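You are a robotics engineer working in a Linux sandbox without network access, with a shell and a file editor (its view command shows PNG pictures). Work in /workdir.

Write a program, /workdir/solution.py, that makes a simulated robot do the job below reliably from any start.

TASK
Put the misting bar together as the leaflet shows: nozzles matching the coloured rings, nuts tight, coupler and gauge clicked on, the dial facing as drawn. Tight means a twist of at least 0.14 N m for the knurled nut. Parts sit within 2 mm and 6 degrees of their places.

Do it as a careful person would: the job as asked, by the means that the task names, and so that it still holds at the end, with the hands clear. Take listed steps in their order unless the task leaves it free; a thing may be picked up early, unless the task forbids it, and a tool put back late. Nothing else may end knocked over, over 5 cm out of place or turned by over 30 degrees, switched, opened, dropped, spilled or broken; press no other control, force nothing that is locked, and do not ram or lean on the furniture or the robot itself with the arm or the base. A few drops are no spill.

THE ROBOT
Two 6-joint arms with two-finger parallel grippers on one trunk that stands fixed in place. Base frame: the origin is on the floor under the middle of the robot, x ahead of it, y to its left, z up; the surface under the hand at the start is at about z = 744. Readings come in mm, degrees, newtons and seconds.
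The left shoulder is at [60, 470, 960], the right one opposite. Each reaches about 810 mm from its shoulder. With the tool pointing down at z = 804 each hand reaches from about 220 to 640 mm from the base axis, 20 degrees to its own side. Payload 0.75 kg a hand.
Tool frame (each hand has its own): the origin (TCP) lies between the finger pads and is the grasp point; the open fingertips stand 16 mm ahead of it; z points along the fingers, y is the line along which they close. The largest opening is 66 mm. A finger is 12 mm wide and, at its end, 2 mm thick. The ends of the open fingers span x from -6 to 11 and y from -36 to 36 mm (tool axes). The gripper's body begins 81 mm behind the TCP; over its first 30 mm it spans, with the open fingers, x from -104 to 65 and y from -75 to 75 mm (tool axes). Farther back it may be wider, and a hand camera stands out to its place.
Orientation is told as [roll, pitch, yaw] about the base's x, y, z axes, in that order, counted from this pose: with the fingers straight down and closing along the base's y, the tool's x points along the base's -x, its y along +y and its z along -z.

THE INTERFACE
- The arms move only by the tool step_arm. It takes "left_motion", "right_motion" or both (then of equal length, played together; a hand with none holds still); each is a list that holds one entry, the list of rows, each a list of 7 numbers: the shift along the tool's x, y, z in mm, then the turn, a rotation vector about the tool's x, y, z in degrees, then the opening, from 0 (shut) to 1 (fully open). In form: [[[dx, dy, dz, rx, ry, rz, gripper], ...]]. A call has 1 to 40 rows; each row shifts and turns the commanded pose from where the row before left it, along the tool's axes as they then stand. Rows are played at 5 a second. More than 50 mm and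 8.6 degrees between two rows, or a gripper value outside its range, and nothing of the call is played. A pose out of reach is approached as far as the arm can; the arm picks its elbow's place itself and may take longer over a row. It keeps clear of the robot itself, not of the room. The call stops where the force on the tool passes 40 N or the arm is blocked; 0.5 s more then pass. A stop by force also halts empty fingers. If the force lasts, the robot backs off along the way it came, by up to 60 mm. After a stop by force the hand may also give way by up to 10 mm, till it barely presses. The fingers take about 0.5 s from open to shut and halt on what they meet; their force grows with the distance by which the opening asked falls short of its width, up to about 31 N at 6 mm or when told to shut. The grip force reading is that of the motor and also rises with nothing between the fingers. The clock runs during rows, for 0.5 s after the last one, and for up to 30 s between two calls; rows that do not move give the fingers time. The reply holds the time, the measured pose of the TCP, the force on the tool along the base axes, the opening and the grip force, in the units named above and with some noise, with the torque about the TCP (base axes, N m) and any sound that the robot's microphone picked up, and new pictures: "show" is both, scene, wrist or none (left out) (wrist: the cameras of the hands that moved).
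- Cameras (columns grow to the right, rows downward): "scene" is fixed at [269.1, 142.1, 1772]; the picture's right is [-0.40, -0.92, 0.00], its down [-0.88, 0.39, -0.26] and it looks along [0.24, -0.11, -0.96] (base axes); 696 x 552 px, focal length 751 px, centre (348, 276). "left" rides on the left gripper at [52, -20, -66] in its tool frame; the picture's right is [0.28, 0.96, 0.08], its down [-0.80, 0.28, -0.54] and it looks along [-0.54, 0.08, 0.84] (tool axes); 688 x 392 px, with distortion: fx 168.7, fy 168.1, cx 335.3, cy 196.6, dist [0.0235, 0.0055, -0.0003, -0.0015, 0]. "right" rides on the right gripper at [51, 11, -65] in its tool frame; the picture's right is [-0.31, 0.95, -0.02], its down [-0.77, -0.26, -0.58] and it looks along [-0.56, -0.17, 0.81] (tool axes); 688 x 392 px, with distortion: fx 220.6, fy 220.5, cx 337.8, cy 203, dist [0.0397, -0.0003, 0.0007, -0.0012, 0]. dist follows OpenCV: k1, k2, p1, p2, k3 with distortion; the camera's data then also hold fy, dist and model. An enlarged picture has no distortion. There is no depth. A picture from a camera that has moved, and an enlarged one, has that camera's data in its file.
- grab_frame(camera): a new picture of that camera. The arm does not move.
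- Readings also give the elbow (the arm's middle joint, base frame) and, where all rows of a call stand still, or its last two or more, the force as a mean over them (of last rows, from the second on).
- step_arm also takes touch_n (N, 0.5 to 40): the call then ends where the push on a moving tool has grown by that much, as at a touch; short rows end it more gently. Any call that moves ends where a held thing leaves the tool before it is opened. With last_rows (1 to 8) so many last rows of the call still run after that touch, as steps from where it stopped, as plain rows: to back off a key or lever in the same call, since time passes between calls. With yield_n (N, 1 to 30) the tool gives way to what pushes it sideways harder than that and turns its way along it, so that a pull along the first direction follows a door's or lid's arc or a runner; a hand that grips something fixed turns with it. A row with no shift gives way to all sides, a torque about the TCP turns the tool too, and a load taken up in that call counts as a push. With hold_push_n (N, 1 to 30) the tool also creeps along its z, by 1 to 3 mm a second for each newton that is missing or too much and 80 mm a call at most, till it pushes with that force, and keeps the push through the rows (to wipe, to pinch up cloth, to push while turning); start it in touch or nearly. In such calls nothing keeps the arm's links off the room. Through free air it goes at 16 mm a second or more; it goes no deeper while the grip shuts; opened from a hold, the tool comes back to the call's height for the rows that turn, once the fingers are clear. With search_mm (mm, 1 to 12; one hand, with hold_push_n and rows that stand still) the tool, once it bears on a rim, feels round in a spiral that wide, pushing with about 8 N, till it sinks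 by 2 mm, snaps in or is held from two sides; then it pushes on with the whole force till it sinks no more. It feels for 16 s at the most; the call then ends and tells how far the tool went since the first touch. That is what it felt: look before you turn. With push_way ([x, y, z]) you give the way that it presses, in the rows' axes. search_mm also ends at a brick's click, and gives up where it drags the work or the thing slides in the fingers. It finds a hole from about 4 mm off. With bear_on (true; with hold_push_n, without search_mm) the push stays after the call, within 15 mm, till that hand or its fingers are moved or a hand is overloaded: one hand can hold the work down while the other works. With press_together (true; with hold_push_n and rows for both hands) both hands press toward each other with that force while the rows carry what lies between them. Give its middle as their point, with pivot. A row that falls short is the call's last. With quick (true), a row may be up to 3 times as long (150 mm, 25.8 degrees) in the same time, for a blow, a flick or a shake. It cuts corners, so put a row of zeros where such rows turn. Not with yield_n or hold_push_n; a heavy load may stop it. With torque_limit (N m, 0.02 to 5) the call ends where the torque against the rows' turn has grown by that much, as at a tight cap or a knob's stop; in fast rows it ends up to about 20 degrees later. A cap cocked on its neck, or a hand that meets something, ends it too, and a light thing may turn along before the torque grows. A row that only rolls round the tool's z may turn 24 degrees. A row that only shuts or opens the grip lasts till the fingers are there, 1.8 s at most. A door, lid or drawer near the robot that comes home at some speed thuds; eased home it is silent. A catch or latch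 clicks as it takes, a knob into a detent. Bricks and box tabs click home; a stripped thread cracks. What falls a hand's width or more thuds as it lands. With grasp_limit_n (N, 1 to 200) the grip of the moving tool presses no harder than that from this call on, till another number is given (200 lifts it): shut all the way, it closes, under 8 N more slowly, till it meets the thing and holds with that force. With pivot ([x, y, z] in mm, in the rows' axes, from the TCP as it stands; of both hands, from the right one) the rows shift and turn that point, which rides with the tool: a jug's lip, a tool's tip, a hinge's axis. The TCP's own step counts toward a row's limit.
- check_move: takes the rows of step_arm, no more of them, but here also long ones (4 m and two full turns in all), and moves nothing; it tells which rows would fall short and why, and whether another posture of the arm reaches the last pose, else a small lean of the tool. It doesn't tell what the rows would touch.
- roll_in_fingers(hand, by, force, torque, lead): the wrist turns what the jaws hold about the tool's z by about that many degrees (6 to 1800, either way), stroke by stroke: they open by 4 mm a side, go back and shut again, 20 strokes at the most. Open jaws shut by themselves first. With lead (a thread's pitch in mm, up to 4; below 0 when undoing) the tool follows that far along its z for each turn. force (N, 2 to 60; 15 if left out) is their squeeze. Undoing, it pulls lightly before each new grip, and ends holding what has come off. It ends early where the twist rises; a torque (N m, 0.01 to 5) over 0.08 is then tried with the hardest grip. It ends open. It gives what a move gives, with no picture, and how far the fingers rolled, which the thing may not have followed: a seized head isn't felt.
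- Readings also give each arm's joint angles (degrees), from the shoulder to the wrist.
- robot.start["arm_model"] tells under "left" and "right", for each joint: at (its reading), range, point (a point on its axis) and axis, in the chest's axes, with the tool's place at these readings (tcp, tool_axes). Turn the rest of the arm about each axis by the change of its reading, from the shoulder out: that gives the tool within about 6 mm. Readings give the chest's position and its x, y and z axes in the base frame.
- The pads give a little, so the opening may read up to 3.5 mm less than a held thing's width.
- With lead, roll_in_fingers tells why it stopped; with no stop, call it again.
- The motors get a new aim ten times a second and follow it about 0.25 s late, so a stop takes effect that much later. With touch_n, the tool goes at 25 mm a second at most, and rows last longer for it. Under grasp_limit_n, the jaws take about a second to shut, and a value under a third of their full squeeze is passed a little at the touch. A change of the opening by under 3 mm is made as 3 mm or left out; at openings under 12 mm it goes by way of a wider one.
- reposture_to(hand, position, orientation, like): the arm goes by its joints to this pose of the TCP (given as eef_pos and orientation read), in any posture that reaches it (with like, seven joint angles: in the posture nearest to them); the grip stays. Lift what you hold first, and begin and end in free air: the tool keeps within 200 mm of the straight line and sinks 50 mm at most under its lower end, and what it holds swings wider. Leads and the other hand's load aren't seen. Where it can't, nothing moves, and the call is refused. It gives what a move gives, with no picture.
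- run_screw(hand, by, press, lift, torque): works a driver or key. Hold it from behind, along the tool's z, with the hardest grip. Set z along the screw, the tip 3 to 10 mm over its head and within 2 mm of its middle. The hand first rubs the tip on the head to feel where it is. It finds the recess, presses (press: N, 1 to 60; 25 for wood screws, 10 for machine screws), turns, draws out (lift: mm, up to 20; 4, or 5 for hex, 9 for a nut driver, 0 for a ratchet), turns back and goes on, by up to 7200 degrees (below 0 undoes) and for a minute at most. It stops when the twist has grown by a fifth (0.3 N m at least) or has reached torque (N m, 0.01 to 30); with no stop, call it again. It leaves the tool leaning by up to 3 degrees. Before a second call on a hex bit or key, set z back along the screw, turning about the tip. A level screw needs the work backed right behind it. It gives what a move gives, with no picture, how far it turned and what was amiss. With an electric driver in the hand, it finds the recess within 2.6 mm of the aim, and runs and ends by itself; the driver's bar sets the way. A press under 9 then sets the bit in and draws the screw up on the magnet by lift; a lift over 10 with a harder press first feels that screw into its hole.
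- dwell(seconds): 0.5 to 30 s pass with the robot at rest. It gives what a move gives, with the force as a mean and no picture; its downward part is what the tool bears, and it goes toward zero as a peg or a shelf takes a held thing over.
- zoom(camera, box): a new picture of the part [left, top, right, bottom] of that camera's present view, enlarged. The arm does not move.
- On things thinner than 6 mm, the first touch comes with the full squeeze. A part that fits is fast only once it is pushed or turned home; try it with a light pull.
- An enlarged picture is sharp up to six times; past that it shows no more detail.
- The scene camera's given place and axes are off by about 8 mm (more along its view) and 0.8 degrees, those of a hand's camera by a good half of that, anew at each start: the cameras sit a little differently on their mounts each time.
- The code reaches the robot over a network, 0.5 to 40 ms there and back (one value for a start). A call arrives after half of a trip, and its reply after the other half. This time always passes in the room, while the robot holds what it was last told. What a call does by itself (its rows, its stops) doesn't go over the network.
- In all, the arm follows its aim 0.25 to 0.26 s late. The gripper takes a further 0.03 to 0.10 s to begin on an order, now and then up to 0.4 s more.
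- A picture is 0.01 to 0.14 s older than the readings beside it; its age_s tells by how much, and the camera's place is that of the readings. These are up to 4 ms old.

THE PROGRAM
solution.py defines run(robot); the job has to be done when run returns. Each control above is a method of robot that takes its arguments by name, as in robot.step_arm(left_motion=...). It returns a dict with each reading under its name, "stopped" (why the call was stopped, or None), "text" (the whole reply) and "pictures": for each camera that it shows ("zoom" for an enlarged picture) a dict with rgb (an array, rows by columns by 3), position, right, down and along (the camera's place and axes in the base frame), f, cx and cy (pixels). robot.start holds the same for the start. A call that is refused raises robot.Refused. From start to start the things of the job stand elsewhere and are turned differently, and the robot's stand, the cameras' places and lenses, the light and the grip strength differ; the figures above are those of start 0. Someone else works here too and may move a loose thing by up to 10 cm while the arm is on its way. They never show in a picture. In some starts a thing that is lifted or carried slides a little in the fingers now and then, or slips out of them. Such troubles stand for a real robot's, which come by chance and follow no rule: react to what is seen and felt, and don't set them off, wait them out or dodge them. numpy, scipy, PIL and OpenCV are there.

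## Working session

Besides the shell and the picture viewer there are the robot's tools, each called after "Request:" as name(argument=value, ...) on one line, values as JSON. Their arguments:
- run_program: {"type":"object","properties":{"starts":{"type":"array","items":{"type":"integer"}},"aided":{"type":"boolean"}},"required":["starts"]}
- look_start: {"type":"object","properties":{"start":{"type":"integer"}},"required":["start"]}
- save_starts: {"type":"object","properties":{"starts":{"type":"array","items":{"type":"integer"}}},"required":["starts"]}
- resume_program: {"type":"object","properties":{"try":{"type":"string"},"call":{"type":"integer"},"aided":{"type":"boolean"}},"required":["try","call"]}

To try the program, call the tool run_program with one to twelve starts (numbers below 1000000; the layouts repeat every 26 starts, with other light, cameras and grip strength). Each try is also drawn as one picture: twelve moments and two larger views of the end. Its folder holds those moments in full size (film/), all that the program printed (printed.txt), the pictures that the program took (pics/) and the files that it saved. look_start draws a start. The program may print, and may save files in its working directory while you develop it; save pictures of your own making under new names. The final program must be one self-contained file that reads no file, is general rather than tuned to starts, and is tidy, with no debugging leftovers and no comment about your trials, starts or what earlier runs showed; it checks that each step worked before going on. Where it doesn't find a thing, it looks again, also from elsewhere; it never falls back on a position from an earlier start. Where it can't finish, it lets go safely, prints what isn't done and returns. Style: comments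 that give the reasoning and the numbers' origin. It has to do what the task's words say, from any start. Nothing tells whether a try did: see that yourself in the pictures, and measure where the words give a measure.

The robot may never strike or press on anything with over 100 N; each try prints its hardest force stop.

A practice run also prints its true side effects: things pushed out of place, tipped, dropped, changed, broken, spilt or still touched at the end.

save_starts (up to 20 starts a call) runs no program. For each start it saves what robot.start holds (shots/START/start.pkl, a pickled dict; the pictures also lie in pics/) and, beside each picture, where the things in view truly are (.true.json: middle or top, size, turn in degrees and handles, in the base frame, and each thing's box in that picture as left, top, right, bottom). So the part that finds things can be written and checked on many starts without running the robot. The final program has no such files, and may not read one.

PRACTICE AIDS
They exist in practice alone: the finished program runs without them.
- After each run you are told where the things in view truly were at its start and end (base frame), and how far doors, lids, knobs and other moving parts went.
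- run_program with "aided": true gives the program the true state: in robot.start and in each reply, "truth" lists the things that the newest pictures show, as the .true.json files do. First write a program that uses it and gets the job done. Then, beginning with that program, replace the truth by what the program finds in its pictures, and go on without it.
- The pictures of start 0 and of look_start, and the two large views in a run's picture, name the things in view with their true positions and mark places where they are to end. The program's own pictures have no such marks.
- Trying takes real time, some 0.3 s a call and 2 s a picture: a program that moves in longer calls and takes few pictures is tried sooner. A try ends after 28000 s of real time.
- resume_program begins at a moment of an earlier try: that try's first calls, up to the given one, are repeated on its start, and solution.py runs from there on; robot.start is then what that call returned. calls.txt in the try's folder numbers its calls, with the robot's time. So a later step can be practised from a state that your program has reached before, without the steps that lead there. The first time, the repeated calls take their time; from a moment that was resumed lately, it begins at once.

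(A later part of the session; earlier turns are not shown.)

```bash
cd /workdir && cat src/j_job.py
```

```text
# ----------------------------------------------------------------------------------------------
# The job.
# ----------------------------------------------------------------------------------------------

# Heights over its seat at which a part first meets what it goes on, and at which it is safely on.
ENTRY = {"strainer": (22, 10), "nozzle": (6, 3), "nut": (28, 4), "coupler": (16, 6), "gauge": (16, 6)}
PITCH = 2.15  # of the nuts, from their sinking
ASKEW = (2, 2, 6, 11, 11, 10)  # about so far off is a part that has stuck on its way into a seat

# One carry of a part: the tool's poses at both ends, and the seat or the place on the table.
Leg = collections.namedtuple("Leg", "hand part width start end place seat")


class Unfinished(Exception):
    """A step can't be done."""


class Seat:
    """One place on the bar that is to get a part."""

    def __init__(self, kind, x):
        self.kind, self.x = kind, x
        self.step = kind.split()[-1]
        self.place = shift(x, 0, SEAT_HEIGHT[self.step])
        self.spread = (0.6, 0.6, 0.8, 1.5, 1.5, 4 * (kind == "gauge"))  # of a part that rests in it
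        self.part = None
        self.tried = self.turned = self.fast = False
        self.stops = 0

    def holds(self, part):
        """Whether a part that rides on the bar sits low and straight here."""
        miss = difference(part.local(), self.place)
        return miss[2] < 3 and norm(miss[3:5]) < 8

    @property
    def done(self):
        return bool(self.part and (self.fast or self.step in ("strainer", "nozzle")))


class Job(Handler):
    def __init__(self, robot):
        super().__init__(robot)
        # In the leaflet's order.
        self.seats = [Seat(kind, x) for kinds in (["strainer"] * 5, NOZZLES, ["nut"] * 5) for kind, x in zip(kinds, PORT_X)]
        self.seats += [Seat(kind, x) for kind, x in STUB_X.items()]
        self.table_outline = self.bar_home = None

    def stack(self, seat):
        return [other.part for other in self.seats if other.x == seat.x and other.part]

    def spare(self, seats):
        """The parts that are still to be fitted to these seats."""
        fitted = [seat.part for seat in self.seats]
        return [part for part in self.parts if part not in fitted and any(part.kind == seat.kind for seat in seats)]

    def misplaced(self, seats):
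        """Those of them that are stuck on the bar, askew or the wrong way round."""
        return [part for part in self.spare(seats) if part.parent is self.bar]

    def open_seats(self):
        """The seats that are left of the first step that isn't done."""
        seats = [seat for seat in self.seats if not seat.done]
        return [seat for seat in seats if seat.step == seats[0].step]

    def review(self, picture, fallen=True):
        """Parts can also be knocked or taken out of their seats, as long as nothing holds them."""
        super().review(picture, fallen)
        held_down = [seat.x for seat in self.seats if seat.turned or seat.fast]
        for seat in self.seats:
            if seat.part and self.bar.known and seat.x not in held_down and self.vanished(picture, seat.part):
                log("unseated", seat.kind, seat.x)  # DBG
                seat.part.parent = seat.part = None

    def discover(self, picture, fallen=True):
        """A missing part may also be in a seat that it was brought to."""
        for seat in self.seats:
            part = next((part for part in self.missing() if part.kind == seat.kind), None)
            if part and self.bar.known and seat.tried and not seat.part and not self.misplaced([seat]):
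                part.attach(self.bar, seat.place, seat.spread)
                if not self.measure(picture, part, support=0.7, slide=ASKEW):
                    part.parent = None
                elif seat.holds(part):
                    log("reseated", seat.kind, seat.x)  # DBG
                    seat.part = part
        super().discover(picture, fallen)

    def reach_seat(self, seat):
        # The fingertips end just above the port, nearer than the terrain's margins allow.
        place = self.bar.pose() @ shift(z=5 * (seat.step == "strainer")) @ seat.place
        return Reach(self.hands, seat.kind, place, self.terrain(*self.stack(seat), *self.misplaced([seat])))

    def relays(self, part):
        """Places at which a part can be set down on its way: roomy spots among the other things."""
        terrain = self.terrain(part)
        spots = np.array(list(itertools.product(*(np.arange(*r, 15.0) for r in WORK_AREA))))
        inside = np.array([cv2.pointPolygonTest(self.table_outline, tuple(spot), True) for spot in spots])
        spans = np.array([norm(spots - hand.base[:2, 3], axis=1) for hand in self.hands])
        room = terrain.room(spots)
        # The table may end right behind the outermost things. Best are spots that both hands reach upright.
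        merit = np.where(inside > 0, np.minimum(room, 75) + 0.6 * np.minimum(inside, 30), -np.inf)
        merit -= 0.25 * np.maximum(spans.max(0) - 570, 0) + np.maximum(spans.min(0) - 580, 0)
        tilt = max(angle_between(part.pose()[:3, 2], UP), 90 * (part.parent in self.hands))
        rests = RESTS[part.kind] + (180,) * (part.kind == "nut")
        tips = [tip for tip in rests if abs(tip) < tilt + 60]  # never farther from upright
        relays = []
        for _ in range(8):
            best = merit.argmax()
            merit[norm(spots - spots[best], axis=1) < 70] = -np.inf
            for tip in tips:
                if room[best] > (28 if tip == 0 else 65 if part.kind == "gauge" else 42):
                    headings = np.arange(0, 360, 45) if tip or part.kind == "gauge" else [0]
                    places = shift(*spots[best], self.level()) @ spin("z", headings) @ resting(part.kind, tip)
                    relays += [Reach(self.hands, part.kind, place, terrain) for place in places]
        return relays

    def pairing(self, seats):
        """The parts at hand, how to take each, how to reach each seat, and the cost of each pair."""
        held = [part for hand in self.hands for part in self.held_by(hand)]
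        parts = held or self.misplaced(seats) or [part for part in self.spare(seats) if part.known]
        starts = [None if held else self.reach(part) for part in parts]
        taking = [start.costs if start else holding_costs(self.hands, part) for start, part in zip(starts, parts)]
        goals = [self.reach_seat(seat) for seat in seats]
        costs = [[min((first + goal.costs).min(), first.min() + goal.costs.min() + RELAY_COST)
                  if part.kind == seat.kind else np.inf for seat, goal in zip(seats, goals)]
                 for part, first in zip(parts, taking)]
        return parts, starts, taking, goals, np.reshape(costs, (len(parts), len(seats)))

    def plan(self, seats):
        """Pair parts with seats; for the easiest pair that can be served, if any, give the next leg."""
        parts, starts, taking, goals, costs = self.pairing(seats)
        for p, s in sorted(zip(*linear_sum_assignment(costs.clip(0, 100))), key=lambda pair: costs[pair]):
            cost, hand, grasp, stop = first_leg(taking[p], goals[s], [])
            if cost > costs[p, s] + 1 and np.isfinite(taking[p].min() + goals[s].costs.min()):
                cost, hand, grasp, stop = first_leg(taking[p], goals[s], self.relays(parts[p]))
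            if np.isfinite(cost):
                log("LEG", parts[p].kind, parts[p].pose()[:2, 3], self.hands[hand].side, "cost %.1f" % cost, "to", seats[s].x if stop is goals[s] else stop.place[:3, 3], "lean", np.degrees(np.arccos(-np.array([starts[p].poses[hand, grasp, 2, 2] if starts[p] else 0, stop.poses[hand, grasp, 2, 2]]).clip(-1, 1))))  # DBG
                return Leg(self.hands[hand], parts[p], grasps(parts[p].kind)[1][grasp],
                           starts[p] and starts[p].poses[hand, grasp], stop.poses[hand, grasp],
                           stop.place, seats[s] if stop is goals[s] else None)
        return None

    def release(self, hand):
        """Let go after bearing on the bar. The push is ended first, or the hand would drop."""
        self.bar.blur(JOSTLE)
        hand.settle()
        self.let_go(hand)

    def put_away(self):
        """Set down whatever a hand holds."""
        for hand in self.hands:
            for part in self.held_by(hand):
                holding = holding_costs(self.hands, part)
                stops = [stop for stop in self.relays(part) if np.isfinite((stop.costs + holding).min())]
                if stops:
                    stop = min(stops, key=lambda stop: (stop.costs + holding).min() - RELAY_COST * stop.place[2, 2])
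                    self.set_down(hand, part, stop.best(holding)[1], stop.place)

    def make_room(self, cost, trouble):
        """The bar may shield a part from a leaning hand, or stand too far out. Slide it, no farther
        than it takes to bring down the given cost function."""
        self.put_away()
        start, place = self.bar.pose(), self.bar.place
        around, outside = self.terrain(self.bar, *(seat.part for seat in self.seats)), surface(self.bar.pieces, 8)
        reach = Reach(self.hands, "bar", start, self.terrain())
        best = np.inf, None, None
        for by in np.concatenate([ring(0, radius) for radius in (20, 40, 70)]):
            ending = np.array([strain(hand, shift(*by) @ poses) for hand, poses in zip(self.hands, reach.poses)])
            way = shift(*np.outer(by, (0.25, 0.5, 0.75, 1)), z=1) @ start
            total = norm(by) / 15 + around.crowding(way, outside).max() + (reach.costs + ending).min()
            if total < best[0]:
                self.bar.place = shift(*by) @ place
                best = min(best, (total + cost(), by, ending), key=lambda option: option[0])
                self.bar.place = place
        total, by, ending = best
        log("ROOM", trouble, total, by)  # DBG
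        if np.isinf(total) or any(map(self.held_by, self.hands)):
            raise Unfinished(trouble)
        hand, pose, width = reach.best(ending)
        if self.seize(self.bar, hand, pose, width):
            hold = inverse(hand.pose()) @ self.bar.pose()
            hand.press(line(hand.aim, by, 3), 3)
            self.bar.place = shift(*difference(hand.pose() @ hold, self.bar.pose())[:2]) @ self.bar.place
            self.bar_home = self.bar.pose()
            self.release(hand)
            self.look(hand)

    def insert(self, hand, part, pose, seat):
        """Lower the held part into its seat and let go of it. If it doesn't go in, it stays held."""
        entry, enough = ENTRY[seat.step]
        below = self.stack(seat)
        self.travel(hand, shift(z=entry + 30) @ pose)
        self.look(hand)
        if not self.bar.known or self.stack(seat) != below:
            return
        if not self.check_hold(hand, part):
            return self.put_away()
        place = self.bar.pose() @ seat.place
        goal = self.pose_for(part, place)
        if apart(goal, pose) > 0.28:
            log("far from plan", difference(goal, pose))  # DBG
            return
        clicks, seat.tried = self.clicks, True
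        # The part beneath may stand a millimetre off the middle. A nut has to pass over it, and yet
        # meet the thread on its middle, or that jerks the bar and the loose nozzles hop off.
        aside = 0.7 * difference(below[-1].pose(), place)[:2] if below else (0, 0)
        if hand.land(shift(*aside, entry + 6) @ goal) > 4:  # the part can't get there as it is held
            return self.put_away()
        left = hand.sink(goal, aside)
        log("inserted", seat.kind, seat.x, left)  # DBG
        self.bar.blur(JOSTLE)
        seat.fast = seat.step in STUB_X and self.clicks > clicks  # an easy fit clicks on already
        if left > enough and not seat.fast:
            hand.failures.append(pose)
            hand.draw_out(shift(*aside, entry + 3) @ goal)
            self.lift(hand)
            if seat.step == "nut":  # it hides the nozzle, which may have come off
                self.put_away()
                self.look_down_on(hand, goal[:3, 3], 160)
            return
        part.attach(self.bar, seat.place, seat.spread)
        seat.part = part
        self.let_go(hand)
        if not seat.fast:
            self.inspect(hand, seat)

    def inspect(self, hand, seat):
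        """Check from just above that a part sits low and straight in its seat. Else the seat counts as
        empty again, and the part is taken anew or looked for."""
        self.look(hand)
        part = seat.part
        if part and part.known and not seat.turned:
            if not self.measure(self.close_up(hand, part), part, slide=ASKEW):
                part.parent = None
            log("seated", bool(part.parent), difference(part.local(), seat.place))  # DBG
            if not (part.known and seat.holds(part)):
                seat.part = None

    def uncover(self, seat):
        """Take a loose part off again, since one beneath it has gone."""
        reach = self.reach_seat(seat)
        if np.isinf(reach.costs.min()):
            raise Unfinished(f"a part is missing under a {seat.kind}")
        if self.take(seat.part, *reach.best()):
            seat.part = None

    def bring(self, seats):
        """Get a part one leg nearer to one of these empty seats."""
        if not any(part.known for part in self.spare(seats)):
            raise Unfinished(f"no {seats[0].kind} was found")
        leg = self.plan(seats)
        if not leg:
            self.make_room(lambda: self.pairing(seats)[-1].min(), f"a {seats[0].kind} is out of reach")
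        elif leg.start is None or self.take(leg.part, leg.hand, leg.start, leg.width):
            if leg.seat:
                self.insert(leg.hand, leg.part, leg.end, leg.seat)
            else:
                self.set_down(leg.hand, leg.part, leg.end, leg.place)

    def dial_is_right(self, hand, gauge):
        """The gauge's outline is the same from both sides, so look at the face that is turned to the
        robot: the dial is about as pale as the tube beneath it, the back a third as pale."""
        side = -np.sign(self.bar.pose()[0, 1])
        spot = apply(gauge.pose(), (0, 45 * side, 0))
        bearing = heading(-side * self.bar.pose()[:3, 1]) - heading(spot - hand.base[:3, 3])
        self.look_down_on(hand, spot, 170, wrap(bearing))
        picture = self.picture(hand.camera)
        view, brightness = View(picture, self.in_sight()), []
        for thing, points in ((gauge, apply(GAUGE_HEAD, np.insert(ring(0, 8), 2, 9 * side, axis=1))),
                              (self.bar, [(x, 16 * side, TUBE_HEIGHT + 4) for x in range(170, 210, 4)])):
            points = apply(thing.pose(), points)
            pixels = picture.project(points)
            shown = picture.shows(pixels) & [hit >= 0 and view.items[hit][0] is thing for hit in view.first_hits(pixels)]
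            if shown.sum() < 3:
                return True
            brightness.append(np.median(sample(picture.rgb, pixels[None, shown])))
        log("dial", side, *map(float, brightness))  # DBG
        return (brightness[0] > 0.55 * brightness[1]) == (side < 0)

    def click_on(self, seat):
        """Take the coupler or the gauge anew where it rests, as upright as a hand can, and press it home.
        Its stub lies beyond the bar's feet, so the other hand has to hold the far end down."""
        part, far = seat.part, self.seats[-1 if seat.kind == "coupler" else -2]
        near = int(part.pose()[1, 3] < self.bar.pose()[1, 3])
        only = np.where(np.eye(2), 0, np.inf)[..., None]  # extra costs that leave just one hand

        def reaches():
            pressing, end = self.reach(part), self.bar.pose() @ shift(far.x, 0, COLLAR_TOP)
            pressing.costs[np.abs(pressing.poses[..., 2, 1]) > 0.2] = np.inf  # in slanting jaws the gauge swivels
            return pressing, Reach(self.hands, "coupler", end, self.terrain(far.part))

        def cost():
            pressing, holding = reaches()
            return pressing.costs[near].min() + holding.costs[1 - near].min()

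        if np.isinf(cost()):
            return self.make_room(cost, f"the {part.kind} can't be pressed")
        if part.kind == "gauge" and not self.dial_is_right(self.hands[near], part):
            part.place, seat.part = part.place @ spin("z", 180), None
        if not (seat.part and part.known):
            return
        pressing, holding = reaches()
        hand, pose, width = pressing.best(only[near])
        helper, rest, girth = holding.best(only[1 - near])
        hold = inverse(part.pose()) @ pose
        if self.seize(self.bar, helper, rest, girth if far.part else 2 * STUB_RADIUS[far.kind]):
            helper.press([helper.aim] * 6, 4)
            self.bar.blur(JOSTLE)
            if part.known and self.seize(part, hand, part.pose() @ hold, width):
                self.press_home(hand, seat, hold)
            else:
                self.inspect(hand, seat)
            self.release(helper)

    def press_home(self, hand, seat, hold):
        """Press harder and harder till it clicks, which takes up to about 25 N, and make up for the arm
        giving way. The heading is set first, since a gauge that has clicked no longer swivels."""
        hand.press([hand.turned(difference(self.bar.pose() @ hold, hand.pose())[5])] * 4, 2)
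        straight, clicks, pushes = hand.pose(), self.clicks, [12, 18, 22, 26, 30, 30]
        with contextlib.suppress(Blocked):  # the joints' friction may take the reading over its limit
            while pushes and self.clicks == clicks:
                log("press", pushes[0], hand.force, difference(straight, hand.pose()))  # DBG
                aim = nudged(hand.aim, difference(straight, hand.pose()) * (1, 1, 0, 1, 1, 1))
                hand.press([aim] * 12, pushes.pop(0), yield_n=2)
        seat.fast = self.clicks > clicks
        if seat.fast:
            seat.part.attach(self.bar, shift(seat.x, 0, COLLAR_TOP), seat.spread)
        else:
            seat.part.blur(seat.spread)
            hand.failures.append(straight)
        self.release(hand)

    def screw(self, seat):
        """Give a nut one stroke. It is tight once it is seen to be down and resists the turn."""
        nut = seat.part

        def strokes():
            stroke = best_stroke(self.hands, nut.pose(), self.terrain(*self.stack(seat)))[1]
            return 1080 / (5 * len(stroke)) if len(stroke) else np.inf

        if strokes() > 20:
            return self.make_room(strokes, "a nut can't be turned")
        hand, stroke = best_stroke(self.hands, nut.pose(), self.terrain(*self.stack(seat)))
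        nut.attach(self.bar, shift(seat.x, 0, nut.local()[2, 3]), (0.2, 0.2, 0.8, 0, 0, 0))
        if not self.seize(nut, hand, nut.pose() @ stroke[0], HOLDS["nut"][1]):
            return self.inspect(hand, seat)
        log("stroke", seat.x, hand.side, 5 * len(stroke) - 5, "nut", nut.local()[2, 3], "bar", self.bar.pose()[:2, 3], heading(self.bar.pose()[:3, 0]))  # DBG
        # A swinging tool drags the bar by some millimetres, so each stroke also leads back a little.
        if not any(other.turned for other in self.seats) or apart(self.bar.pose(), self.bar_home) > 0.2:
            self.bar_home = self.bar.pose()
        seat.turned = True
        back = (self.bar_home @ nut.local() - nut.pose())[:2, 3].clip(-6, 6)
        turned, stiff = self.twist(hand, shift(*np.linspace(0, back, len(stroke)).T) @ nut.pose() @ stroke)
        nut.place = shift(z=-PITCH * turned / 360) @ nut.place
        # The more often it resists, the less its measured height has to bear that out.
        seat.stops += stiff
        seat.fast = stiff and nut.local()[2, 3] < NUT_HOME + min(seat.stops, 3) and self.nip_up(hand)
        if stiff and not seat.fast: log("stiff", seat.x, turned, nut.local()[2, 3])  # DBG
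        self.release(hand)

    def twist(self, hand, poses):
        """Turn a nut through these true tool poses. Gives how far it went, and whether it then
        resisted. The light push starts the thread and keeps the bar from being lifted."""
        joints = np.array([hand.joints_at(hand.reading_for(pose)) for pose in poses])
        aims = hand.base @ links(joints + hand.joints_at(hand.aim) - joints[0])[-1]
        stiff = False
        try:
            hand.press(aims[1:], 3, torque_limit=0.12)  # a free nut takes next to nothing
        except Blocked as stop:
            stiff = "torque" in str(stop)
        return 5 * norm(joints - hand.joints, axis=1).argmin(), stiff

    def nip_up(self, hand):
        """Go on in small turns until the twist is well over the 0.14 N m that the task asks for, as
        the reading includes some 0.05 N m of friction. At about 0.3 the bar turns on the table."""
        twists = []
        while len(twists) < 6 and max(twists[1:], default=0) < 0.27:
            hand.press([hand.turned(-4)], 6)
            twists.append(hand.torque[2])
        log("nip", *twists)  # DBG
        return max(twists) > 0.22

    def advance(self, seats):
        """Make the next move for the open seats of a step."""
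        empty = [seat for seat in seats if not seat.part]
        covers = [upper for lower, upper in itertools.combinations(self.seats, 2)
                  if lower in empty and upper.x == lower.x and upper.part]
        if any(covers or part not in self.spare(empty) for hand in self.hands for part in self.held_by(hand)):
            self.put_away()
        elif covers:
            self.uncover(covers[-1])
        elif empty:
            self.bring(empty)
        elif seats[0].step == "nut":
            self.screw(seats[0])
        else:
            self.click_on(seats[0])

    def work(self):
        """Go through the leaflet's steps. Every move begins with a new look and a new plan, so one
        that went wrong is simply followed by another."""
        moves = collections.Counter()
        while seats := self.open_seats():
            progress = sum(seat.done + bool(seat.part) for seat in self.seats)
            if not moves[progress] and progress in (10, 20, 25, 30, 31, 32, 33): save(self, f"p{progress}")  # DBG
            moves[progress] += 1
            if moves[progress] > (45 if seats[0].turned else 20):
                raise Unfinished(f"the {seats[0].step} step didn't succeed after many tries")
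            with self.guarded():
                self.search([self.bar] + self.spare(seats))
                if not self.bar.known:
                    raise Unfinished("the bar wasn't found")
                if self.open_seats() == seats:
                    self.advance(seats)

    def prepare(self):
        self.survey()
        with self.guarded():
            self.search(self.things)
        if not self.bar.known:
            raise Unfinished("the bar wasn't found")
        self.table_outline = cv2.convexHull(np.array([t.pose()[:2, 3] for t in self.known()], np.float32))
        save(self, "prep")  # DBG

    def withdraw(self):
        """Leave the hands empty and clear of the work."""
        for _ in range(3):
            with self.guarded():
                self.put_away()
                for hand in self.hands:
                    self.park(hand)


def run(robot):
    job = Job(robot)
    try:
        job.prepare()
        job.work()
    except Unfinished as trouble:
        print(f"Stopped: {trouble}.")
        log("UNFINISHED", trouble)  # DBG
    job.withdraw()
    undone = [f"{seat.kind} at {seat.x} mm is {'loose' if seat.part else 'missing'}"
              for seat in job.seats if not seat.done]
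    print(f"Not done: {', '.join(undone)}." if undone else "The misting bar is assembled.")
```

```bash
cd /workdir && cat g.sh; grep -n -i "coupler\|snap\|heard\|click" runs/070_start2023/printed.txt | cut -c1-220 | head -40
```

```text
# bash g.sh RUN from to [exclude]
awk -v a=$2 -v b=$3 '$1>=a && $1<=b' /workdir/runs/$1/log.txt | grep -vE "^[0-9]+ +(${4:-XXX}) " | sed -E 's/ +/ /g;s/\[ /[/g;s/ \]/]/g' | cut -c1-${W:-130}
1:Stopped: the coupler step didn't succeed after many tries.
2:Not done: coupler at -188 mm is loose, gauge at 188 mm is missing.
```

```bash
cd /workdir && cat src/g_bench.py
```

```text
# ----------------------------------------------------------------------------------------------
# Finding things. Cheap tests suggest where a missing thing may be, and a fit decides.
# ----------------------------------------------------------------------------------------------

NOZZLES = [colour + " nozzle" for colour in RING_COLOURS]
PARTS = ["gauge", "coupler"] + NOZZLES + ["strainer"] * 5 + ["nut"] * 5
WORK_AREA = ((190, 880), (-850, 850))  # from the robot's base plate out to the arms' reach

# The ways in which a part can rest, as turns about its x. Those with a thin end lie a little tipped.
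RESTS = {"gauge": (95, 0, -95), "coupler": (90, 0), "strainer": (0, 80), "nut": (0, 90),
         **dict.fromkeys(NOZZLES, (0, 99.5, 180))}
LEDGES = {"black": 8, "grey": 18}  # a dropped part may come to rest on a foot of the bar or on the rack

# The pale rectangle by which a big thing is spotted: place on it, half sizes, headings to try.
PLATES = {"bar": (shift(z=TUBE_HEIGHT), 212, 14, np.arange(0, 180, 3)),
          "leaflet": (LEAFLET_LEAN @ shift(z=150) @ spin("y", -90) @ spin("z", -90), 208, 150,
                      np.arange(-60, 61, 3)),
          "rack": (shift(z=15), 100, 24, np.arange(0, 180, 6))}


def colour_of(kind):
    return SHAPES[kind][0].colour


def telling_length(thing):
    """So much outline has to be in view to say whether a thing is there."""
    return 300 if thing.kind in PLATES else 35


@functools.cache
def coloured_points(kind):
    return surface([piece for piece in SHAPES[kind] if piece.colour == colour_of(kind)], 3)


def blob_centre(kind):
    heights = coloured_points(kind)[:, 2]
    return np.array([0, 0, (heights.min() + heights.max()) / 2])


def resting(kind, tip):
    """Pose of a part that rests on the table with its coloured body over the origin."""
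    pose = spin("x", tip) @ shift(*-blob_centre(kind))
    return shift(z=-min(apply(pose, piece.corners)[:, 2].min() for piece in SHAPES[kind])) @ pose


def plate_guesses(picture, kind, level):
    """The few places at which a big thing's rectangle is paler inside than outside all round."""
    place, long, wide, headings = PLATES[kind]
    xs, ys, turns = (grid.ravel() for grid in np.meshgrid(*(np.arange(*r, 12) for r in WORK_AREA), headings))
    guesses = np.c_[xs, ys, turns, 0.0 * xs]
    if kind == "leaflet":
        rim = [((x * long, -wide), (0, -1)) for x in (0, -0.9, 0.9, -0.5, 0.5)]
        rim += [((side * long, y * wide), (side, 0)) for y in (-0.8, -0.4) for side in (-1, 1)]
    else:
        rim = [((x * long, side * wide), (0, side)) for x in (0.15, -0.42, 0.42, -0.15, -0.96, 0.96) for side in (-1, 1)]
        rim += [((side * long, 0), (side, 0)) for side in (-1, 1)]

    def tones(point):
        x, y, z = apply(place, np.r_[point, 0])
        offsets = (x + 1j * y) * np.exp(1j * RAD * guesses[:, 2])
        return picture.tones_at(np.c_[guesses[:, 0] + offsets.real, guesses[:, 1] + offsets.imag, np.full(len(offsets), level + z)])

    for count, (point, outward) in enumerate(np.array(rim)):
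        guesses[:, 3] += likeness(tones(point - 12 * outward) - tones(point + 16 * outward), TONES[colour_of(kind)] - TONES["table"])
        if count >= 2:
            guesses = guesses[np.argsort(-guesses[:, 3])[:max(500, len(guesses) // 3)]]
    for _ in range(5):
        if len(guesses):
            x, y, angle, _ = guesses[0]
            yield from shift(x, y) @ spin("z", [angle, angle + 180] if kind == "bar" else [angle])
            guesses = guesses[norm(guesses[:, :2] - (x, y), axis=1) > 20]


def blobs(picture, colours, level):
    """Pixels at which a part-sized patch stands out from its surroundings in one of the colours."""
    xs, ys = np.meshgrid(*(np.arange(*r, 2.0) for r in WORK_AREA))
    pixels = picture.project(np.stack([xs, ys, 0 * xs + level + 15], -1))
    above = sample(picture.tone, pixels)
    step = cv2.GaussianBlur(above, (0, 0), 2.2) - cv2.GaussianBlur(above, (0, 0), 9)
    hues = {colour: (TONES[colour] - TONES["table"])[1:] for colour in RING_COLOURS}
    shares = {colour: step[..., 1:] @ hue / norm(hue) for colour, hue in hues.items()}
    for colour in colours:
        match = likeness(step, 4 * (TONES[colour] - TONES["table"])).astype(np.float32)
        match = cv2.GaussianBlur(match, (0, 0), 3 if colour == "black" else 1.5)
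        peaks = (match == cv2.dilate(match, np.ones((13, 13)))) & (match > 0.12) & (sample(picture.valid, pixels) > 0.99)
        if colour in shares:  # against the blue table, red and yellow have much the same edges
            peaks &= shares[colour] == np.max(list(shares.values()), 0)
        for pixel in pixels[peaks][np.argsort(-match[peaks])][:20]:
            yield colour, pixel


class Bench(Rig):
    """The rig with what it knows of the table and the things on it."""

    def __init__(self, robot):
        super().__init__(robot)
        self.table = Node(self.belief, None, shift(z=744), (0, 0, 8, 0, 0, 0))  # as the task gives it
        self.bar, self.leaflet, self.rack = (Thing(self.belief, kind) for kind in PLATES)
        self.parts = [Thing(self.belief, kind) for kind in PARTS]
        self.things = [self.bar, self.leaflet, self.rack] + self.parts
        self.refuted = []  # spots at which a thing turned out not to be

    def level(self):
        return self.table.pose()[2, 3]

    def known(self):
        return [thing for thing in self.things if thing.known]

    def missing(self):
        return [thing for thing in self.things if not thing.parent]

    def in_sight(self):
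        return self.known() + [thing for hand in self.hands for thing in (hand.fingers, hand.body)]

    def measure(self, picture, thing, support=0.55, slide=None):
        """Refine a thing's place. Gives whether it is there, or None if the picture doesn't tell.
        The thing is taken to have moved by about `slide` if that fits clearly better."""
        fit = Fit(picture, thing, self.in_sight())
        if slide and fit.support < 0.88:
            unblurred = self.belief.cov.copy()
            thing.blur(slide, PAD if thing.parent in self.hands else None)
            moved = Fit(picture, thing, self.in_sight())
            needed = max(fit.support + 0.12, 0.85 if thing is self.bar else 0.7)  # a tube fits anywhere along itself
            if moved.support > needed and moved.length > telling_length(thing) / 2:
                log("slid", thing.kind, fit.support, moved.support, difference(moved.place(), thing.local()))  # DBG
                fit = moved
            else:
                self.belief.cov = unblurred
        note_fit(picture, fit)  # DBG
        if fit.length > 20 and fit.support > support:
            if thing not in (self.leaflet, self.rack):  # these are drawn too roughly to learn from
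                fit.accept()
            return True
        return False if fit.length > telling_length(thing) and fit.support < support - 0.15 else None

    def vanished(self, picture, part):
        """Whether a part's colour is lacking where it should show. For one that stands among others
        right in front of the camera, this tells more surely than its outline."""
        own = colour_of(part.kind)
        pixels = picture.project(apply(part.pose(), coloured_points(part.kind)))
        without = View(picture, [thing for thing in self.in_sight() if thing is not part])
        behind, front = (view.colours(view.first_hits(pixels)) for view in (without, View(picture, [part], without)))
        telling = picture.shows(pixels) & (front == own) & (behind != own)
        if telling.mean() < 0.3 or np.ptp(pixels, axis=0).min() < 12:
            return False
        tones = sample(picture.tone, pixels[None, telling])[0]
        there = norm(tones - TONES[own], axis=1) < norm(tones - [TONES[c] for c in behind[telling]], axis=1)
        note_there(part, there.mean(), telling.mean(), np.ptp(pixels, axis=0).min())  # DBG
        return there.mean() < 0.17

    def upside_down(self, picture, nut):
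        """Whether a nut's top shows the rim of its wide bore rather than that of the nozzle's hole."""
        if angle_between(apply(inverse(nut.pose()), picture.camera.pose()[:3, 3]) - NUT_HEIGHT * UP, UP) > 60:
            return False
        circles = [np.insert(ring(0, radius + side, 24), 2, NUT_HEIGHT, axis=1) for radius in NUT_RIMS for side in (-1.5, 1.5)]
        shades = sample(picture.tone, picture.project(apply(nut.pose(), circles)))[..., 0]
        hole, bore = np.median(np.abs(shades[::2] - shades[1::2]), axis=1)
        log("rims", "%.3f %.3f" % (hole, bore))  # DBG
        return bore > 1.5 * hole + 0.02

    def suppose(self, thing, place, spread, camera):
        """Put a thing where a camera seems to show it; its place shares that camera's errors."""
        thing.attach(self.table, place, spread)
        point, rates = thing.pose()[:3, 3], camera.jacobian() - self.table.jacobian()
        speeds, ray = rates[:3] + np.cross(rates[3:].T, point).T, point - camera.pose()[:3, 3]
        self.belief.tie(thing.slot[:2], speeds[:2] - np.outer(ray[:2] / ray[2], speeds[2]))

    def choose(self, picture, guesses, support):
        """Of guesses (thing, place, spread), likeliest first, keep the one that fits best, if any."""
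        best = 0, None, None
        for thing, place, spread in guesses:
            self.suppose(thing, place, spread, picture.camera)
            fit = Fit(picture, thing, self.in_sight())
            merit = fit.length * (fit.support - 0.5) ** 2
            if fit.support > support and fit.length > telling_length(thing) and merit > best[0]:
                best = merit, thing, (fit.place(), spread)
                chosen = fit  # DBG
            thing.parent = None
            if merit == best[0] and fit.support > 0.93:
                break
        if best[1]:
            self.suppose(best[1], *best[2], picture.camera)
            note_fit(picture, chosen, "found")  # DBG
            self.measure(picture, best[1])

    def bare(self, picture, spots):
        """Whether the table's own colour shows at these spots (x, y). That colour is taken from
        round the things that are known, since every camera has its own cast."""
        def on_table(places):
            return np.insert(places, 2, self.level(), axis=-1)

        known = on_table(np.concatenate([ring(t.pose()[:2, 3], r) for t in self.known() for r in (45, 90)]))
        pixels = picture.project(known)
        shown = picture.shows(pixels) & (View(picture, self.in_sight()).first_hits(pixels) < 0)
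        if not shown.any():
            return np.zeros(spots.shape[:-1], bool)
        step = picture.tones_at(on_table(spots)) - np.median(picture.tones_at(known[shown]), 0)
        return norm(step / (0.3, 0.1, 0.13), axis=-1) < 1

    def discover(self, picture, fallen=True):
        """Look for all missing things in a picture; with `fallen`, also in their rarer rests."""
        for thing in self.missing():
            if thing.kind in PLATES:
                places = plate_guesses(picture, thing.kind, self.level())
                self.choose(picture, [(thing, place, (9, 9, 0, 0, 0, 3)) for place in places], 0.65)
        colours = dict.fromkeys(colour_of(part.kind) for part in self.parts if not part.parent)
        for colour, pixel in blobs(picture, colours, self.level()) if colours and self.known() else ():
            view = View(picture, self.in_sight())
            hits = view.first_hits(ring(pixel, 2))
            behind = view.colours(hits)
            taken = colour in behind or any(view.items[hit][0] not in (self.bar, self.rack) for hit in hits[hits >= 0])
            spot = picture.on_level(pixel, self.level() + 10)[:2]
            if not taken and (fallen or hits.max() < 0) and self.bare(picture, ring(spot, 35)).mean() > 0.3:
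                parts = {part.kind: part for part in self.missing() if colour_of(part.kind) == colour}
                usual = [(part, RESTS[kind][0]) for kind, part in parts.items()]
                rare = [(part, tip) for kind, part in parts.items() for tip in RESTS[kind][1:] if fallen]
                floors = [0] + [height for ledge, height in LEDGES.items() if ledge in behind]
                guesses = [guess for floor in floors for part, tip in usual + rare
                           for guess in self.guesses(picture, pixel, part, tip, floor)]
                doubts = sum(norm(spot - other) < 30 for other in self.refuted)  # don't be fooled twice
                self.choose(picture, guesses, min(0.7 + 0.1 * (doubts + (hits.max() >= 0)), 0.88))

    def guesses(self, picture, pixel, part, tip, floor):
        rest, lies = shift(z=floor) @ resting(part.kind, tip), tip % 180 != 0
        x, y, _ = picture.on_level(pixel, self.level() + apply(rest, blob_centre(part.kind))[2])
        headings = np.arange(0, 360, 45) if lies or part.kind == "gauge" else [0]
        wobble = (2, 8, 8) if floor else (0.3, 2, 2) if lies else (0, 0, 0)
        spread = (3, 3, *wobble, 15 * (len(headings) > 1))
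        return [(part, place, spread) for place in shift(x, y) @ spin("z", headings) @ rest]

    def review(self, picture, fallen=True):
        """Check all that a picture shows against what is known: refine, give up as gone, or find."""
        low = picture.camera.pose()[2, 3] < self.level() + 100  # big things then stand against the room
        for thing in self.parts if low else self.things:
            slide = (8, 8, 0, 0, 0, 4) if thing is self.bar else None
            if thing.parent is self.table and self.measure(picture, thing, slide=slide) is False:
                log("gone", thing.kind, thing.pose()[:3, 3])  # DBG
                self.refute(thing)
        self.discover(picture, fallen)

    def refute(self, thing):
        self.refuted.append(thing.pose()[:2, 3])
        thing.parent = None

    def reconsider(self, picture, part):
        """A part that fits poorly from near by may have been mistaken from afar. If nothing else fits
        there either, it is only its shadow or its background that spoils the outline."""
        fit, count = Fit(picture, part, self.in_sight()), len(self.known())
        if fit.support < 0.75:
            place, part.parent = fit.place(), None
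            self.discover(picture)
            if len(self.known()) < count and fit.support > 0.45:
                self.suppose(part, place, (1, 1, 0, 0, 0, 1), picture.camera)
```

```bash
cd /workdir && grep -n -i "coupler\|snap\|heard\|click\|BLOCKED" runs/070_start2023/log.txt | cut -c1-200 | head -24
```

```text
941:1028 LEG coupler [ 332.8 -148.7] left cost 4.2 to -188 lean [41.5 55. ]
948:1037 took coupler 24.40 25.60
961:1049 inserted coupler -188 0.38
979:1071 took coupler 24.80 25.60
986:1080 TEXT step_arm heard: snap
1005:1103 took coupler 24.80 25.60
1011:1109 TEXT step_arm heard: pop | stopped in row 11 (left hand): the force on the tool passed its limit at 44 N (the readings are from after the stop); the commanded pose is now the measured one
1012:1111 TEXT step_arm heard: snap
1026:1131 took coupler 24.80 25.60
1046:1159 took coupler 24.40 25.60
1066:1187 took coupler 24.80 25.60
1086:1216 took coupler 24.80 25.60
1106:1245 took coupler 23.80 25.60
1127:1275 took coupler 23.80 25.60
1148:1305 took coupler 24.80 25.60
1168:1333 took coupler 24.80 25.60
1188:1362 took coupler 24.40 25.60
1208:1391 took coupler 24.10 25.60
1228:1420 took coupler 24.80 25.60
1248:1448 took coupler 24.10 25.60
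1273:1481 took coupler 24.10 25.60
1293:1510 took coupler 24.80 25.60
1313:1537 took coupler 24.80 25.60
1333:1566 took coupler 24.80 25.60
```

```bash
cd /workdir && cat src/f_motion.py
```

```text
class Blocked(Exception):
    """A move that should have been free was stopped."""


def eased(count):
    """Shares of a way, row by row, that start and end slowly."""
    return (1 - np.cos(np.linspace(0, np.pi, int(count) + 2)[1:])) / 2


def line(start, by, pace=12):
    """Poses along a straight nudge, about `pace` mm apart."""
    by = np.pad(np.asarray(by, float), (0, 6 - len(by)))
    return [nudged(start, by * share) for share in eased(max(norm(by[:3]) / pace, norm(by[3:]) / 4))]


def path(*corners):
    """Poses along brisk straight lines from corner to corner."""
    return [pose for start, end in zip(corners, corners[1:]) for pose in line(start, difference(end, start), 20)]


class Hand(Arm):
    """An arm that can be moved. The robot never tells the pose it is commanded to, and rows count
    from that pose, so `aim` keeps track of it."""

    RANGE = np.array([(-174, -103, 3, -174, 3, -174), (174, 69.8, 177, 174, 125, 174)])

    def __init__(self, rig, side):
        super().__init__(rig.belief, side, rig.robot.start)
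        self.rig = rig
        self.aim = self.reading.copy()
        self.opening = OPEN
        self.failures = []  # true poses at which something went wrong; plans try others first

    def joints_at(self, aims):
        return solve(inverse(self.base) @ aims)

    def swing(self, start, end, pace=1.0):
        """Aims that lead from one to another with all joints turning evenly."""
        start, end = self.joints_at(start), self.joints_at(end)
        poses = links(np.linspace(start, end, 21))[-1]
        steps = np.array([difference(b, a) for a, b in zip(poses, poses[1:])])
        rows = 20 * max(norm(steps[:, :3], axis=1).max() / 30, norm(steps[:, 3:], axis=1).max() / 5.2)
        return list(self.base @ links(start + np.outer(eased(rows / pace + 1), end - start))[-1])

    def row_to(self, pose):
        # The robot rounds rows to 0.1 mm and 0.01 degrees.
        step = inverse(self.aim) @ pose
        move, twist = step[:3, 3].round(1), turn_vector(step[:3, :3]).round(2)
        self.aim = self.aim @ frame(turn(twist), move)
        return [*move.tolist(), *twist.tolist(), min(float(self.opening) / OPEN, 1.0)]

    def play(self, aims, **options):
        """Go through the aims, a row each, kept within the joints' ranges and a row's limits."""
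        rows = []
        for aim in self.base @ links(self.joints_at(np.array(aims)).clip(*self.RANGE))[-1]:
            start, by = self.aim, difference(aim, self.aim)
            count = int(max(norm(by[:3]) / 49, norm(by[3:]) / 8.4)) + 1
            rows += [self.row_to(nudged(start, by * (k + 1) / count)) for k in range(count)]
        for first in range(0, len(rows), 40):
            reply = self.rig.call("step_arm", **{self.side + "_motion": [rows[first:first + 40]]}, **options)
            if reply["stopped"] or "out of reach" in reply["text"]:
                self.aim = self.reading.copy()
                raise Blocked(reply["stopped"] or "a pose was out of reach")
        return reply

    def nudge(self, by, pace=12):
        return self.play(line(self.aim, by, pace))

    def grip(self, opening, **options):
        """Open or shut the fingers. A stop halts them too, so they are then told once more."""
        self.opening = opening
        for _ in range(2):
            with contextlib.suppress(Blocked):
                return self.play([self.aim] * 2, **options)

    def grasp(self):
        """Shut gently, then firmly. At full speed a fingertip may jam on a part's edge with a jolt."""
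        for squeeze in (5, 200):
            self.grip(0, grasp_limit_n=squeeze)

    def settle(self):
        """Make the aim known after the robot has shifted it by itself: a move by the joints, even
        to where the hand already is, sets the aim outright."""
        self.aim = self.reading.copy()
        orientation = Rotation.from_matrix((self.aim @ DOWN)[:3, :3]).as_euler("xyz", degrees=True)
        with contextlib.suppress(Blocked):
            self.rig.call("reposture_to", hand=self.side, position=self.aim[:3, 3].tolist(),
                          orientation=orientation.tolist(), like=self.angles.tolist())

    def press(self, aims, push, **options):
        """Go through the aims while bearing straight down with `push` newtons."""
        self.play(aims, hold_push_n=push, push_way=(-self.pose()[2, :3]).tolist(), **options)

    def turned(self, angle):
        """The aim, turned about the upright through the fingertips."""
        pivot = shift(*apply(self.pose(), PAD))
        return pivot @ spin("z", angle) @ inverse(pivot) @ self.aim

    def backlash(self, pose):
        """So far the aim has to come down before a hand that has risen to this pose follows it."""
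        return 8 + 3.4 * RAD * norm(pose[:2, 3] - self.base[:2, 3])

    def above(self, aim, height):
        """Where to come down to an aim from, so that the shoulder turns through its 3 degrees of
        backlash. Far out the way has to slant, or the elbow would make the whole descent."""
        joints = self.joints_at(aim)
        starts = shift(*np.outer(spin("z", joints[0])[:2, 0], -np.arange(20)), height) @ aim
        return starts[np.minimum(joints[1] - self.joints_at(starts)[:, 1], 3).argmax()]

    def correction(self, goal, turn=False):
        """The nudge that should bring the tool down to a true pose, given the joints' friction."""
        by = difference(goal, self.pose()) * np.repeat([1, turn], 3)
        lead = self.aim[:3, 3] - self.reading[:3, 3]
        out, across = spin("z", self.joints[0])[:3, :2].T
        # The waist only starts once its aim leads by about 0.12 degrees.
        side = np.sign(by[:3] @ across) * across
        if by[:3] @ side > 0.4:
            by[:3] += side * max(0, 0.12 * RAD * norm(self.reading[:2, 3] - self.base[:2, 3]) - lead @ side)
        # Going in or out, shoulder and elbow work against each other. The one that has to reverse
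        # sticks, and the tool drops; so no more of that is asked than the descent makes up for.
        outward, downward = self.joints_at(shift(*np.c_[out, -UP]) @ self.reading)[:, 1] - self.joints[1]
        limit = max(-by[2], 1) * max(downward / max(outward, 1e-3), 0.6 * (self.joints[2] > 70))
        by[:3] += out * (np.clip(by[:3] @ out, -limit, limit) - by[:3] @ out)
        return by

    def land(self, goal):
        """Come down on a true pose in shrinking steps; that is good to about a millimetre. Always
        sinking keeps the friction on one side. Only the first step turns, as turns shake the wrist.
        Gives how far aside the tool has ended, or infinity if something was in the way."""
        for attempt in range(3):
            if attempt or norm(difference(goal, self.pose())[3:]) > 3:
                start = shift(z=28) @ self.reading_for(goal)
                top = self.above(start, self.backlash(goal))
                self.play(path(self.aim, shift(z=top[2, 3] - self.aim[2, 3]) @ self.aim, top, start))
            for step, share in enumerate((0.35, 0.35, 0, 0)):
                error = difference(goal, self.pose())
                log("  land", self.side, error, (self.aim - self.reading)[:3, 3], self.joints[2], self.force[2])  # DBG
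                if error[2] < -4 and self.force[2] > 12:  # friction alone reads less on the way down
                    return np.inf
                if error[2] < -1.5:
                    self.nudge(self.correction(shift(z=-error[2] * share) @ goal, turn=step == 0), 6)
            error = difference(goal, self.pose())
            log("  landed", attempt, error)  # DBG
            if norm(error[:2]) < 2.8 and error[2] < 4:
                break
        else:
            self.failures.append(goal)
        return norm(error[:2])

    def sink(self, goal, aside=(0, 0)):
        """Go down to a true pose until something bears the hand with 5 N; all but the last 9 mm of
        the way lie `aside`. Gives the height that is left."""
        free = np.clip(self.force[2], 1.5, 3)
        for _ in range(20):
            height = self.pose()[2, 3] - goal[2, 3]
            if height < 0.6 or self.force[2] > free + 5:
                break
            height = max(height - 4.5, -1)
            by = self.correction(shift(*np.multiply(aside, height > 9), height) @ goal)
            self.nudge(by[:3] * (0.7, 0.7, 1), 0.7)
            log("  sink", difference(self.pose(), goal), (self.aim - self.reading)[:3, 3], self.force)  # DBG
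        return self.pose()[2, 3] - goal[2, 3]

    def draw_out(self, goal):
        """Rise straight up, and once off what bore the hand, toward a true pose. In a plain lift the
        wrist starts long before the shoulder and swings the tool several millimetres aside. Here the
        aim of each joint gains only what that joint still lacks."""
        start, end = self.reading.copy(), self.reading_for(goal)
        for _ in range(40):
            if self.reading[2, 3] > end[2, 3]:
                break
            ahead = (end if self.reading[2, 3] > start[2, 3] + 2.5 else start).copy()
            ahead[2, 3] = self.reading[2, 3] + 4
            self.play([self.base @ links(self.joints_at(self.aim) + 0.8 * (self.joints_at(ahead) - self.joints))[-1]])
            log("  draw", difference(self.pose(), goal), self.force)  # DBG


class Rig:
    def __init__(self, robot):
        self.robot, self.belief = robot, Belief()
        self.clicks = 0  # how many have been heard
        self.hands = [Hand(self, side) for side in ("left", "right")]
        self.scene = Camera(self.belief, "scene", None, robot.start, np.eye(4), (8, 8, 10, 0.7, 0.7, 0.7))

    def call(self, control, **arguments):
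        try:
            reply = getattr(self.robot, control)(**arguments)
        except self.robot.Refused as refusal:
            log("REFUSED", refusal)  # DBG
            raise Blocked(refusal) from refusal
        self.clicks += any(line.startswith("heard") and ("snap" in line or "click" in line)
                           for line in reply["text"].splitlines())
        note_call(self, control, reply)  # DBG
        if "left_eef_pos" in reply:
            for hand in self.hands:
                hand.read(reply)
        return reply

    def picture(self, camera, points=None):
        """The camera's whole view, or as much of it as shows the points, enlarged."""
        if camera.parent:
            camera.parent.blur((0.15, 0.15, 0.15, 0.05, 0.05, 0.05))  # a soft arm is never quite still
        if points is None:
            return Picture(self.call("grab_frame", camera=camera.name)["pictures"][camera.name], camera)
        lens = camera.lens
        size = np.array(lens["rgb"].shape[1::-1])
        seen = apply(inverse(camera.pose()), points)
        pixels = seen[:, :2] / np.maximum(seen[:, 2:], 1) * lens["f"] + (lens["cx"], lens["cy"])
        low, high = pixels.min(0).clip(0, size), pixels.max(0).clip(0, size)
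        half = size / 2 * np.clip(((high - low + 16) / size).max(), 1 / 6, 1)  # sharp up to six times
        middle = ((low + high) / 2).clip(half, size - half)
        box = np.r_[middle - half, middle + half].round().tolist()
        return Picture(self.call("zoom", camera=camera.name, box=box)["pictures"]["zoom"], camera)
```

```bash
cd /workdir && W=170 bash g.sh 070_start2023 1045 1140 "land|landed|sink"; sed -n 1072,1084p runs/070_start2023/calls.txt | cut -c1-220
```

```text
1049 inserted coupler -188 0.38
1052 see left bar0.96/335 lea1.00/81 rac0.94/378
1053 see left cou0.75/102
1053 seated True [-0.1 0.2 0.5 -0.1 0.1 0.]
1053 SAVED p31
1057 see right bar0.95/835
1062 took bar 9.20 9.92
1065 see left bar1.00/297 lea1.00/208 rac0.92/36 cou0.93/101
1071 took coupler 24.80 25.60
1072 press 12 [-7.8 4.9 6.8] [0. 0. 0. 0. 0. 0.]
1073 press 18 [-5.1 3.4 14.2] [-1. 0.3 0.3 0. 0.3 0.]
1074 press 22 [-4.7 3.1 19.5] [-2.3 1.5 2.9 0.3 0.9 0.1]
1075 press 26 [-2.3 2.5 22.9] [-2.3 1.7 4.1 0.5 0.8 0.2]
1076 press 30 [-14.7 9.5 29.] [-2.3 1.8 4.4 0.4 0.7 0.2]
1077 press 30 [-8.9 5.9 33.4] [-2.4 1.8 4.6 0.4 0.7 0.2]
1080 TEXT step_arm heard: snap
1087 see right bar0.98/460 lea0.86/385
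1095 took bar 9.20 9.92
1098 see left bar0.98/322 rac0.89/185 cou0.97/95
1103 took coupler 24.80 25.60
1104 press 12 [2.3 -1.1 5.1] [0. 0. 0. 0. 0. 0.]
1105 press 18 [2.7 0.3 14.1] [-0.4 0.1 0.5 0.2 0.6 -0.1]
1106 press 22 [3.2 -1.1 21.1] [-0.4 0.1 1. 0.4 0.6 0.1]
1107 press 26 [-13. 7.2 23.7] [-0.4 0.2 1.4 0.4 0.7 0.1]
1108 press 30 [-8.1 5.5 27.9] [-0.5 0.6 7.1 0.3 0.5 -0.]
1109 TEXT step_arm heard: pop | stopped in row 11 (left hand): the force on the tool passed its limit at 44 N (the readings are from after the stop); the commanded pose i
1111 TEXT step_arm heard: snap
1118 see right bar0.99/422 lea0.61/269 gau0.91/171
1123 took bar 9.60 9.92
1126 see left bar0.98/463 lea0.68/185 rac0.92/253 gau0.98/225 cou0.92/96
1131 took coupler 24.80 25.60
1132 press 12 [2. -0.2 6.4] [0. 0. 0. 0. 0. 0.]
1133 press 18 [5.4 -1.5 14.1] [-0.3 -0. 0.5 0.2 0.6 -0.5]
1134 press 22 [3.3 -1. 21.1] [-0.2 0.1 1. 0.3 0.6 -0.3]
1135 press 26 [-12.1 7.8 22.5] [-0.3 0.2 1.4 0.3 0.5 -0.3]
1136 press 30 [-8.1 4.8 28.2] [-0.3 0.6 5.6 -0.1 0.5 0.1]
1137 TEXT step_arm stopped in row 5 (left hand): the force on the tool passed its limit at 43 N (the readings are from after the stop); the commanded pose is now the meas
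1072 2132.6 s step_arm
1073 2135.6 s step_arm
1074 2138.5 s step_arm
1075 2141.4 s step_arm
1076 2144.3 s step_arm
1077 2147.2 s step_arm
1078 2150.2 s step_arm
1079 2151.0 s reposture_to
1080 2152.1 s step_arm
1081 2154.2 s step_arm
1082 2154.9 s reposture_to
1083 2156.0 s step_arm
1084 2158.2 s step_arm
```

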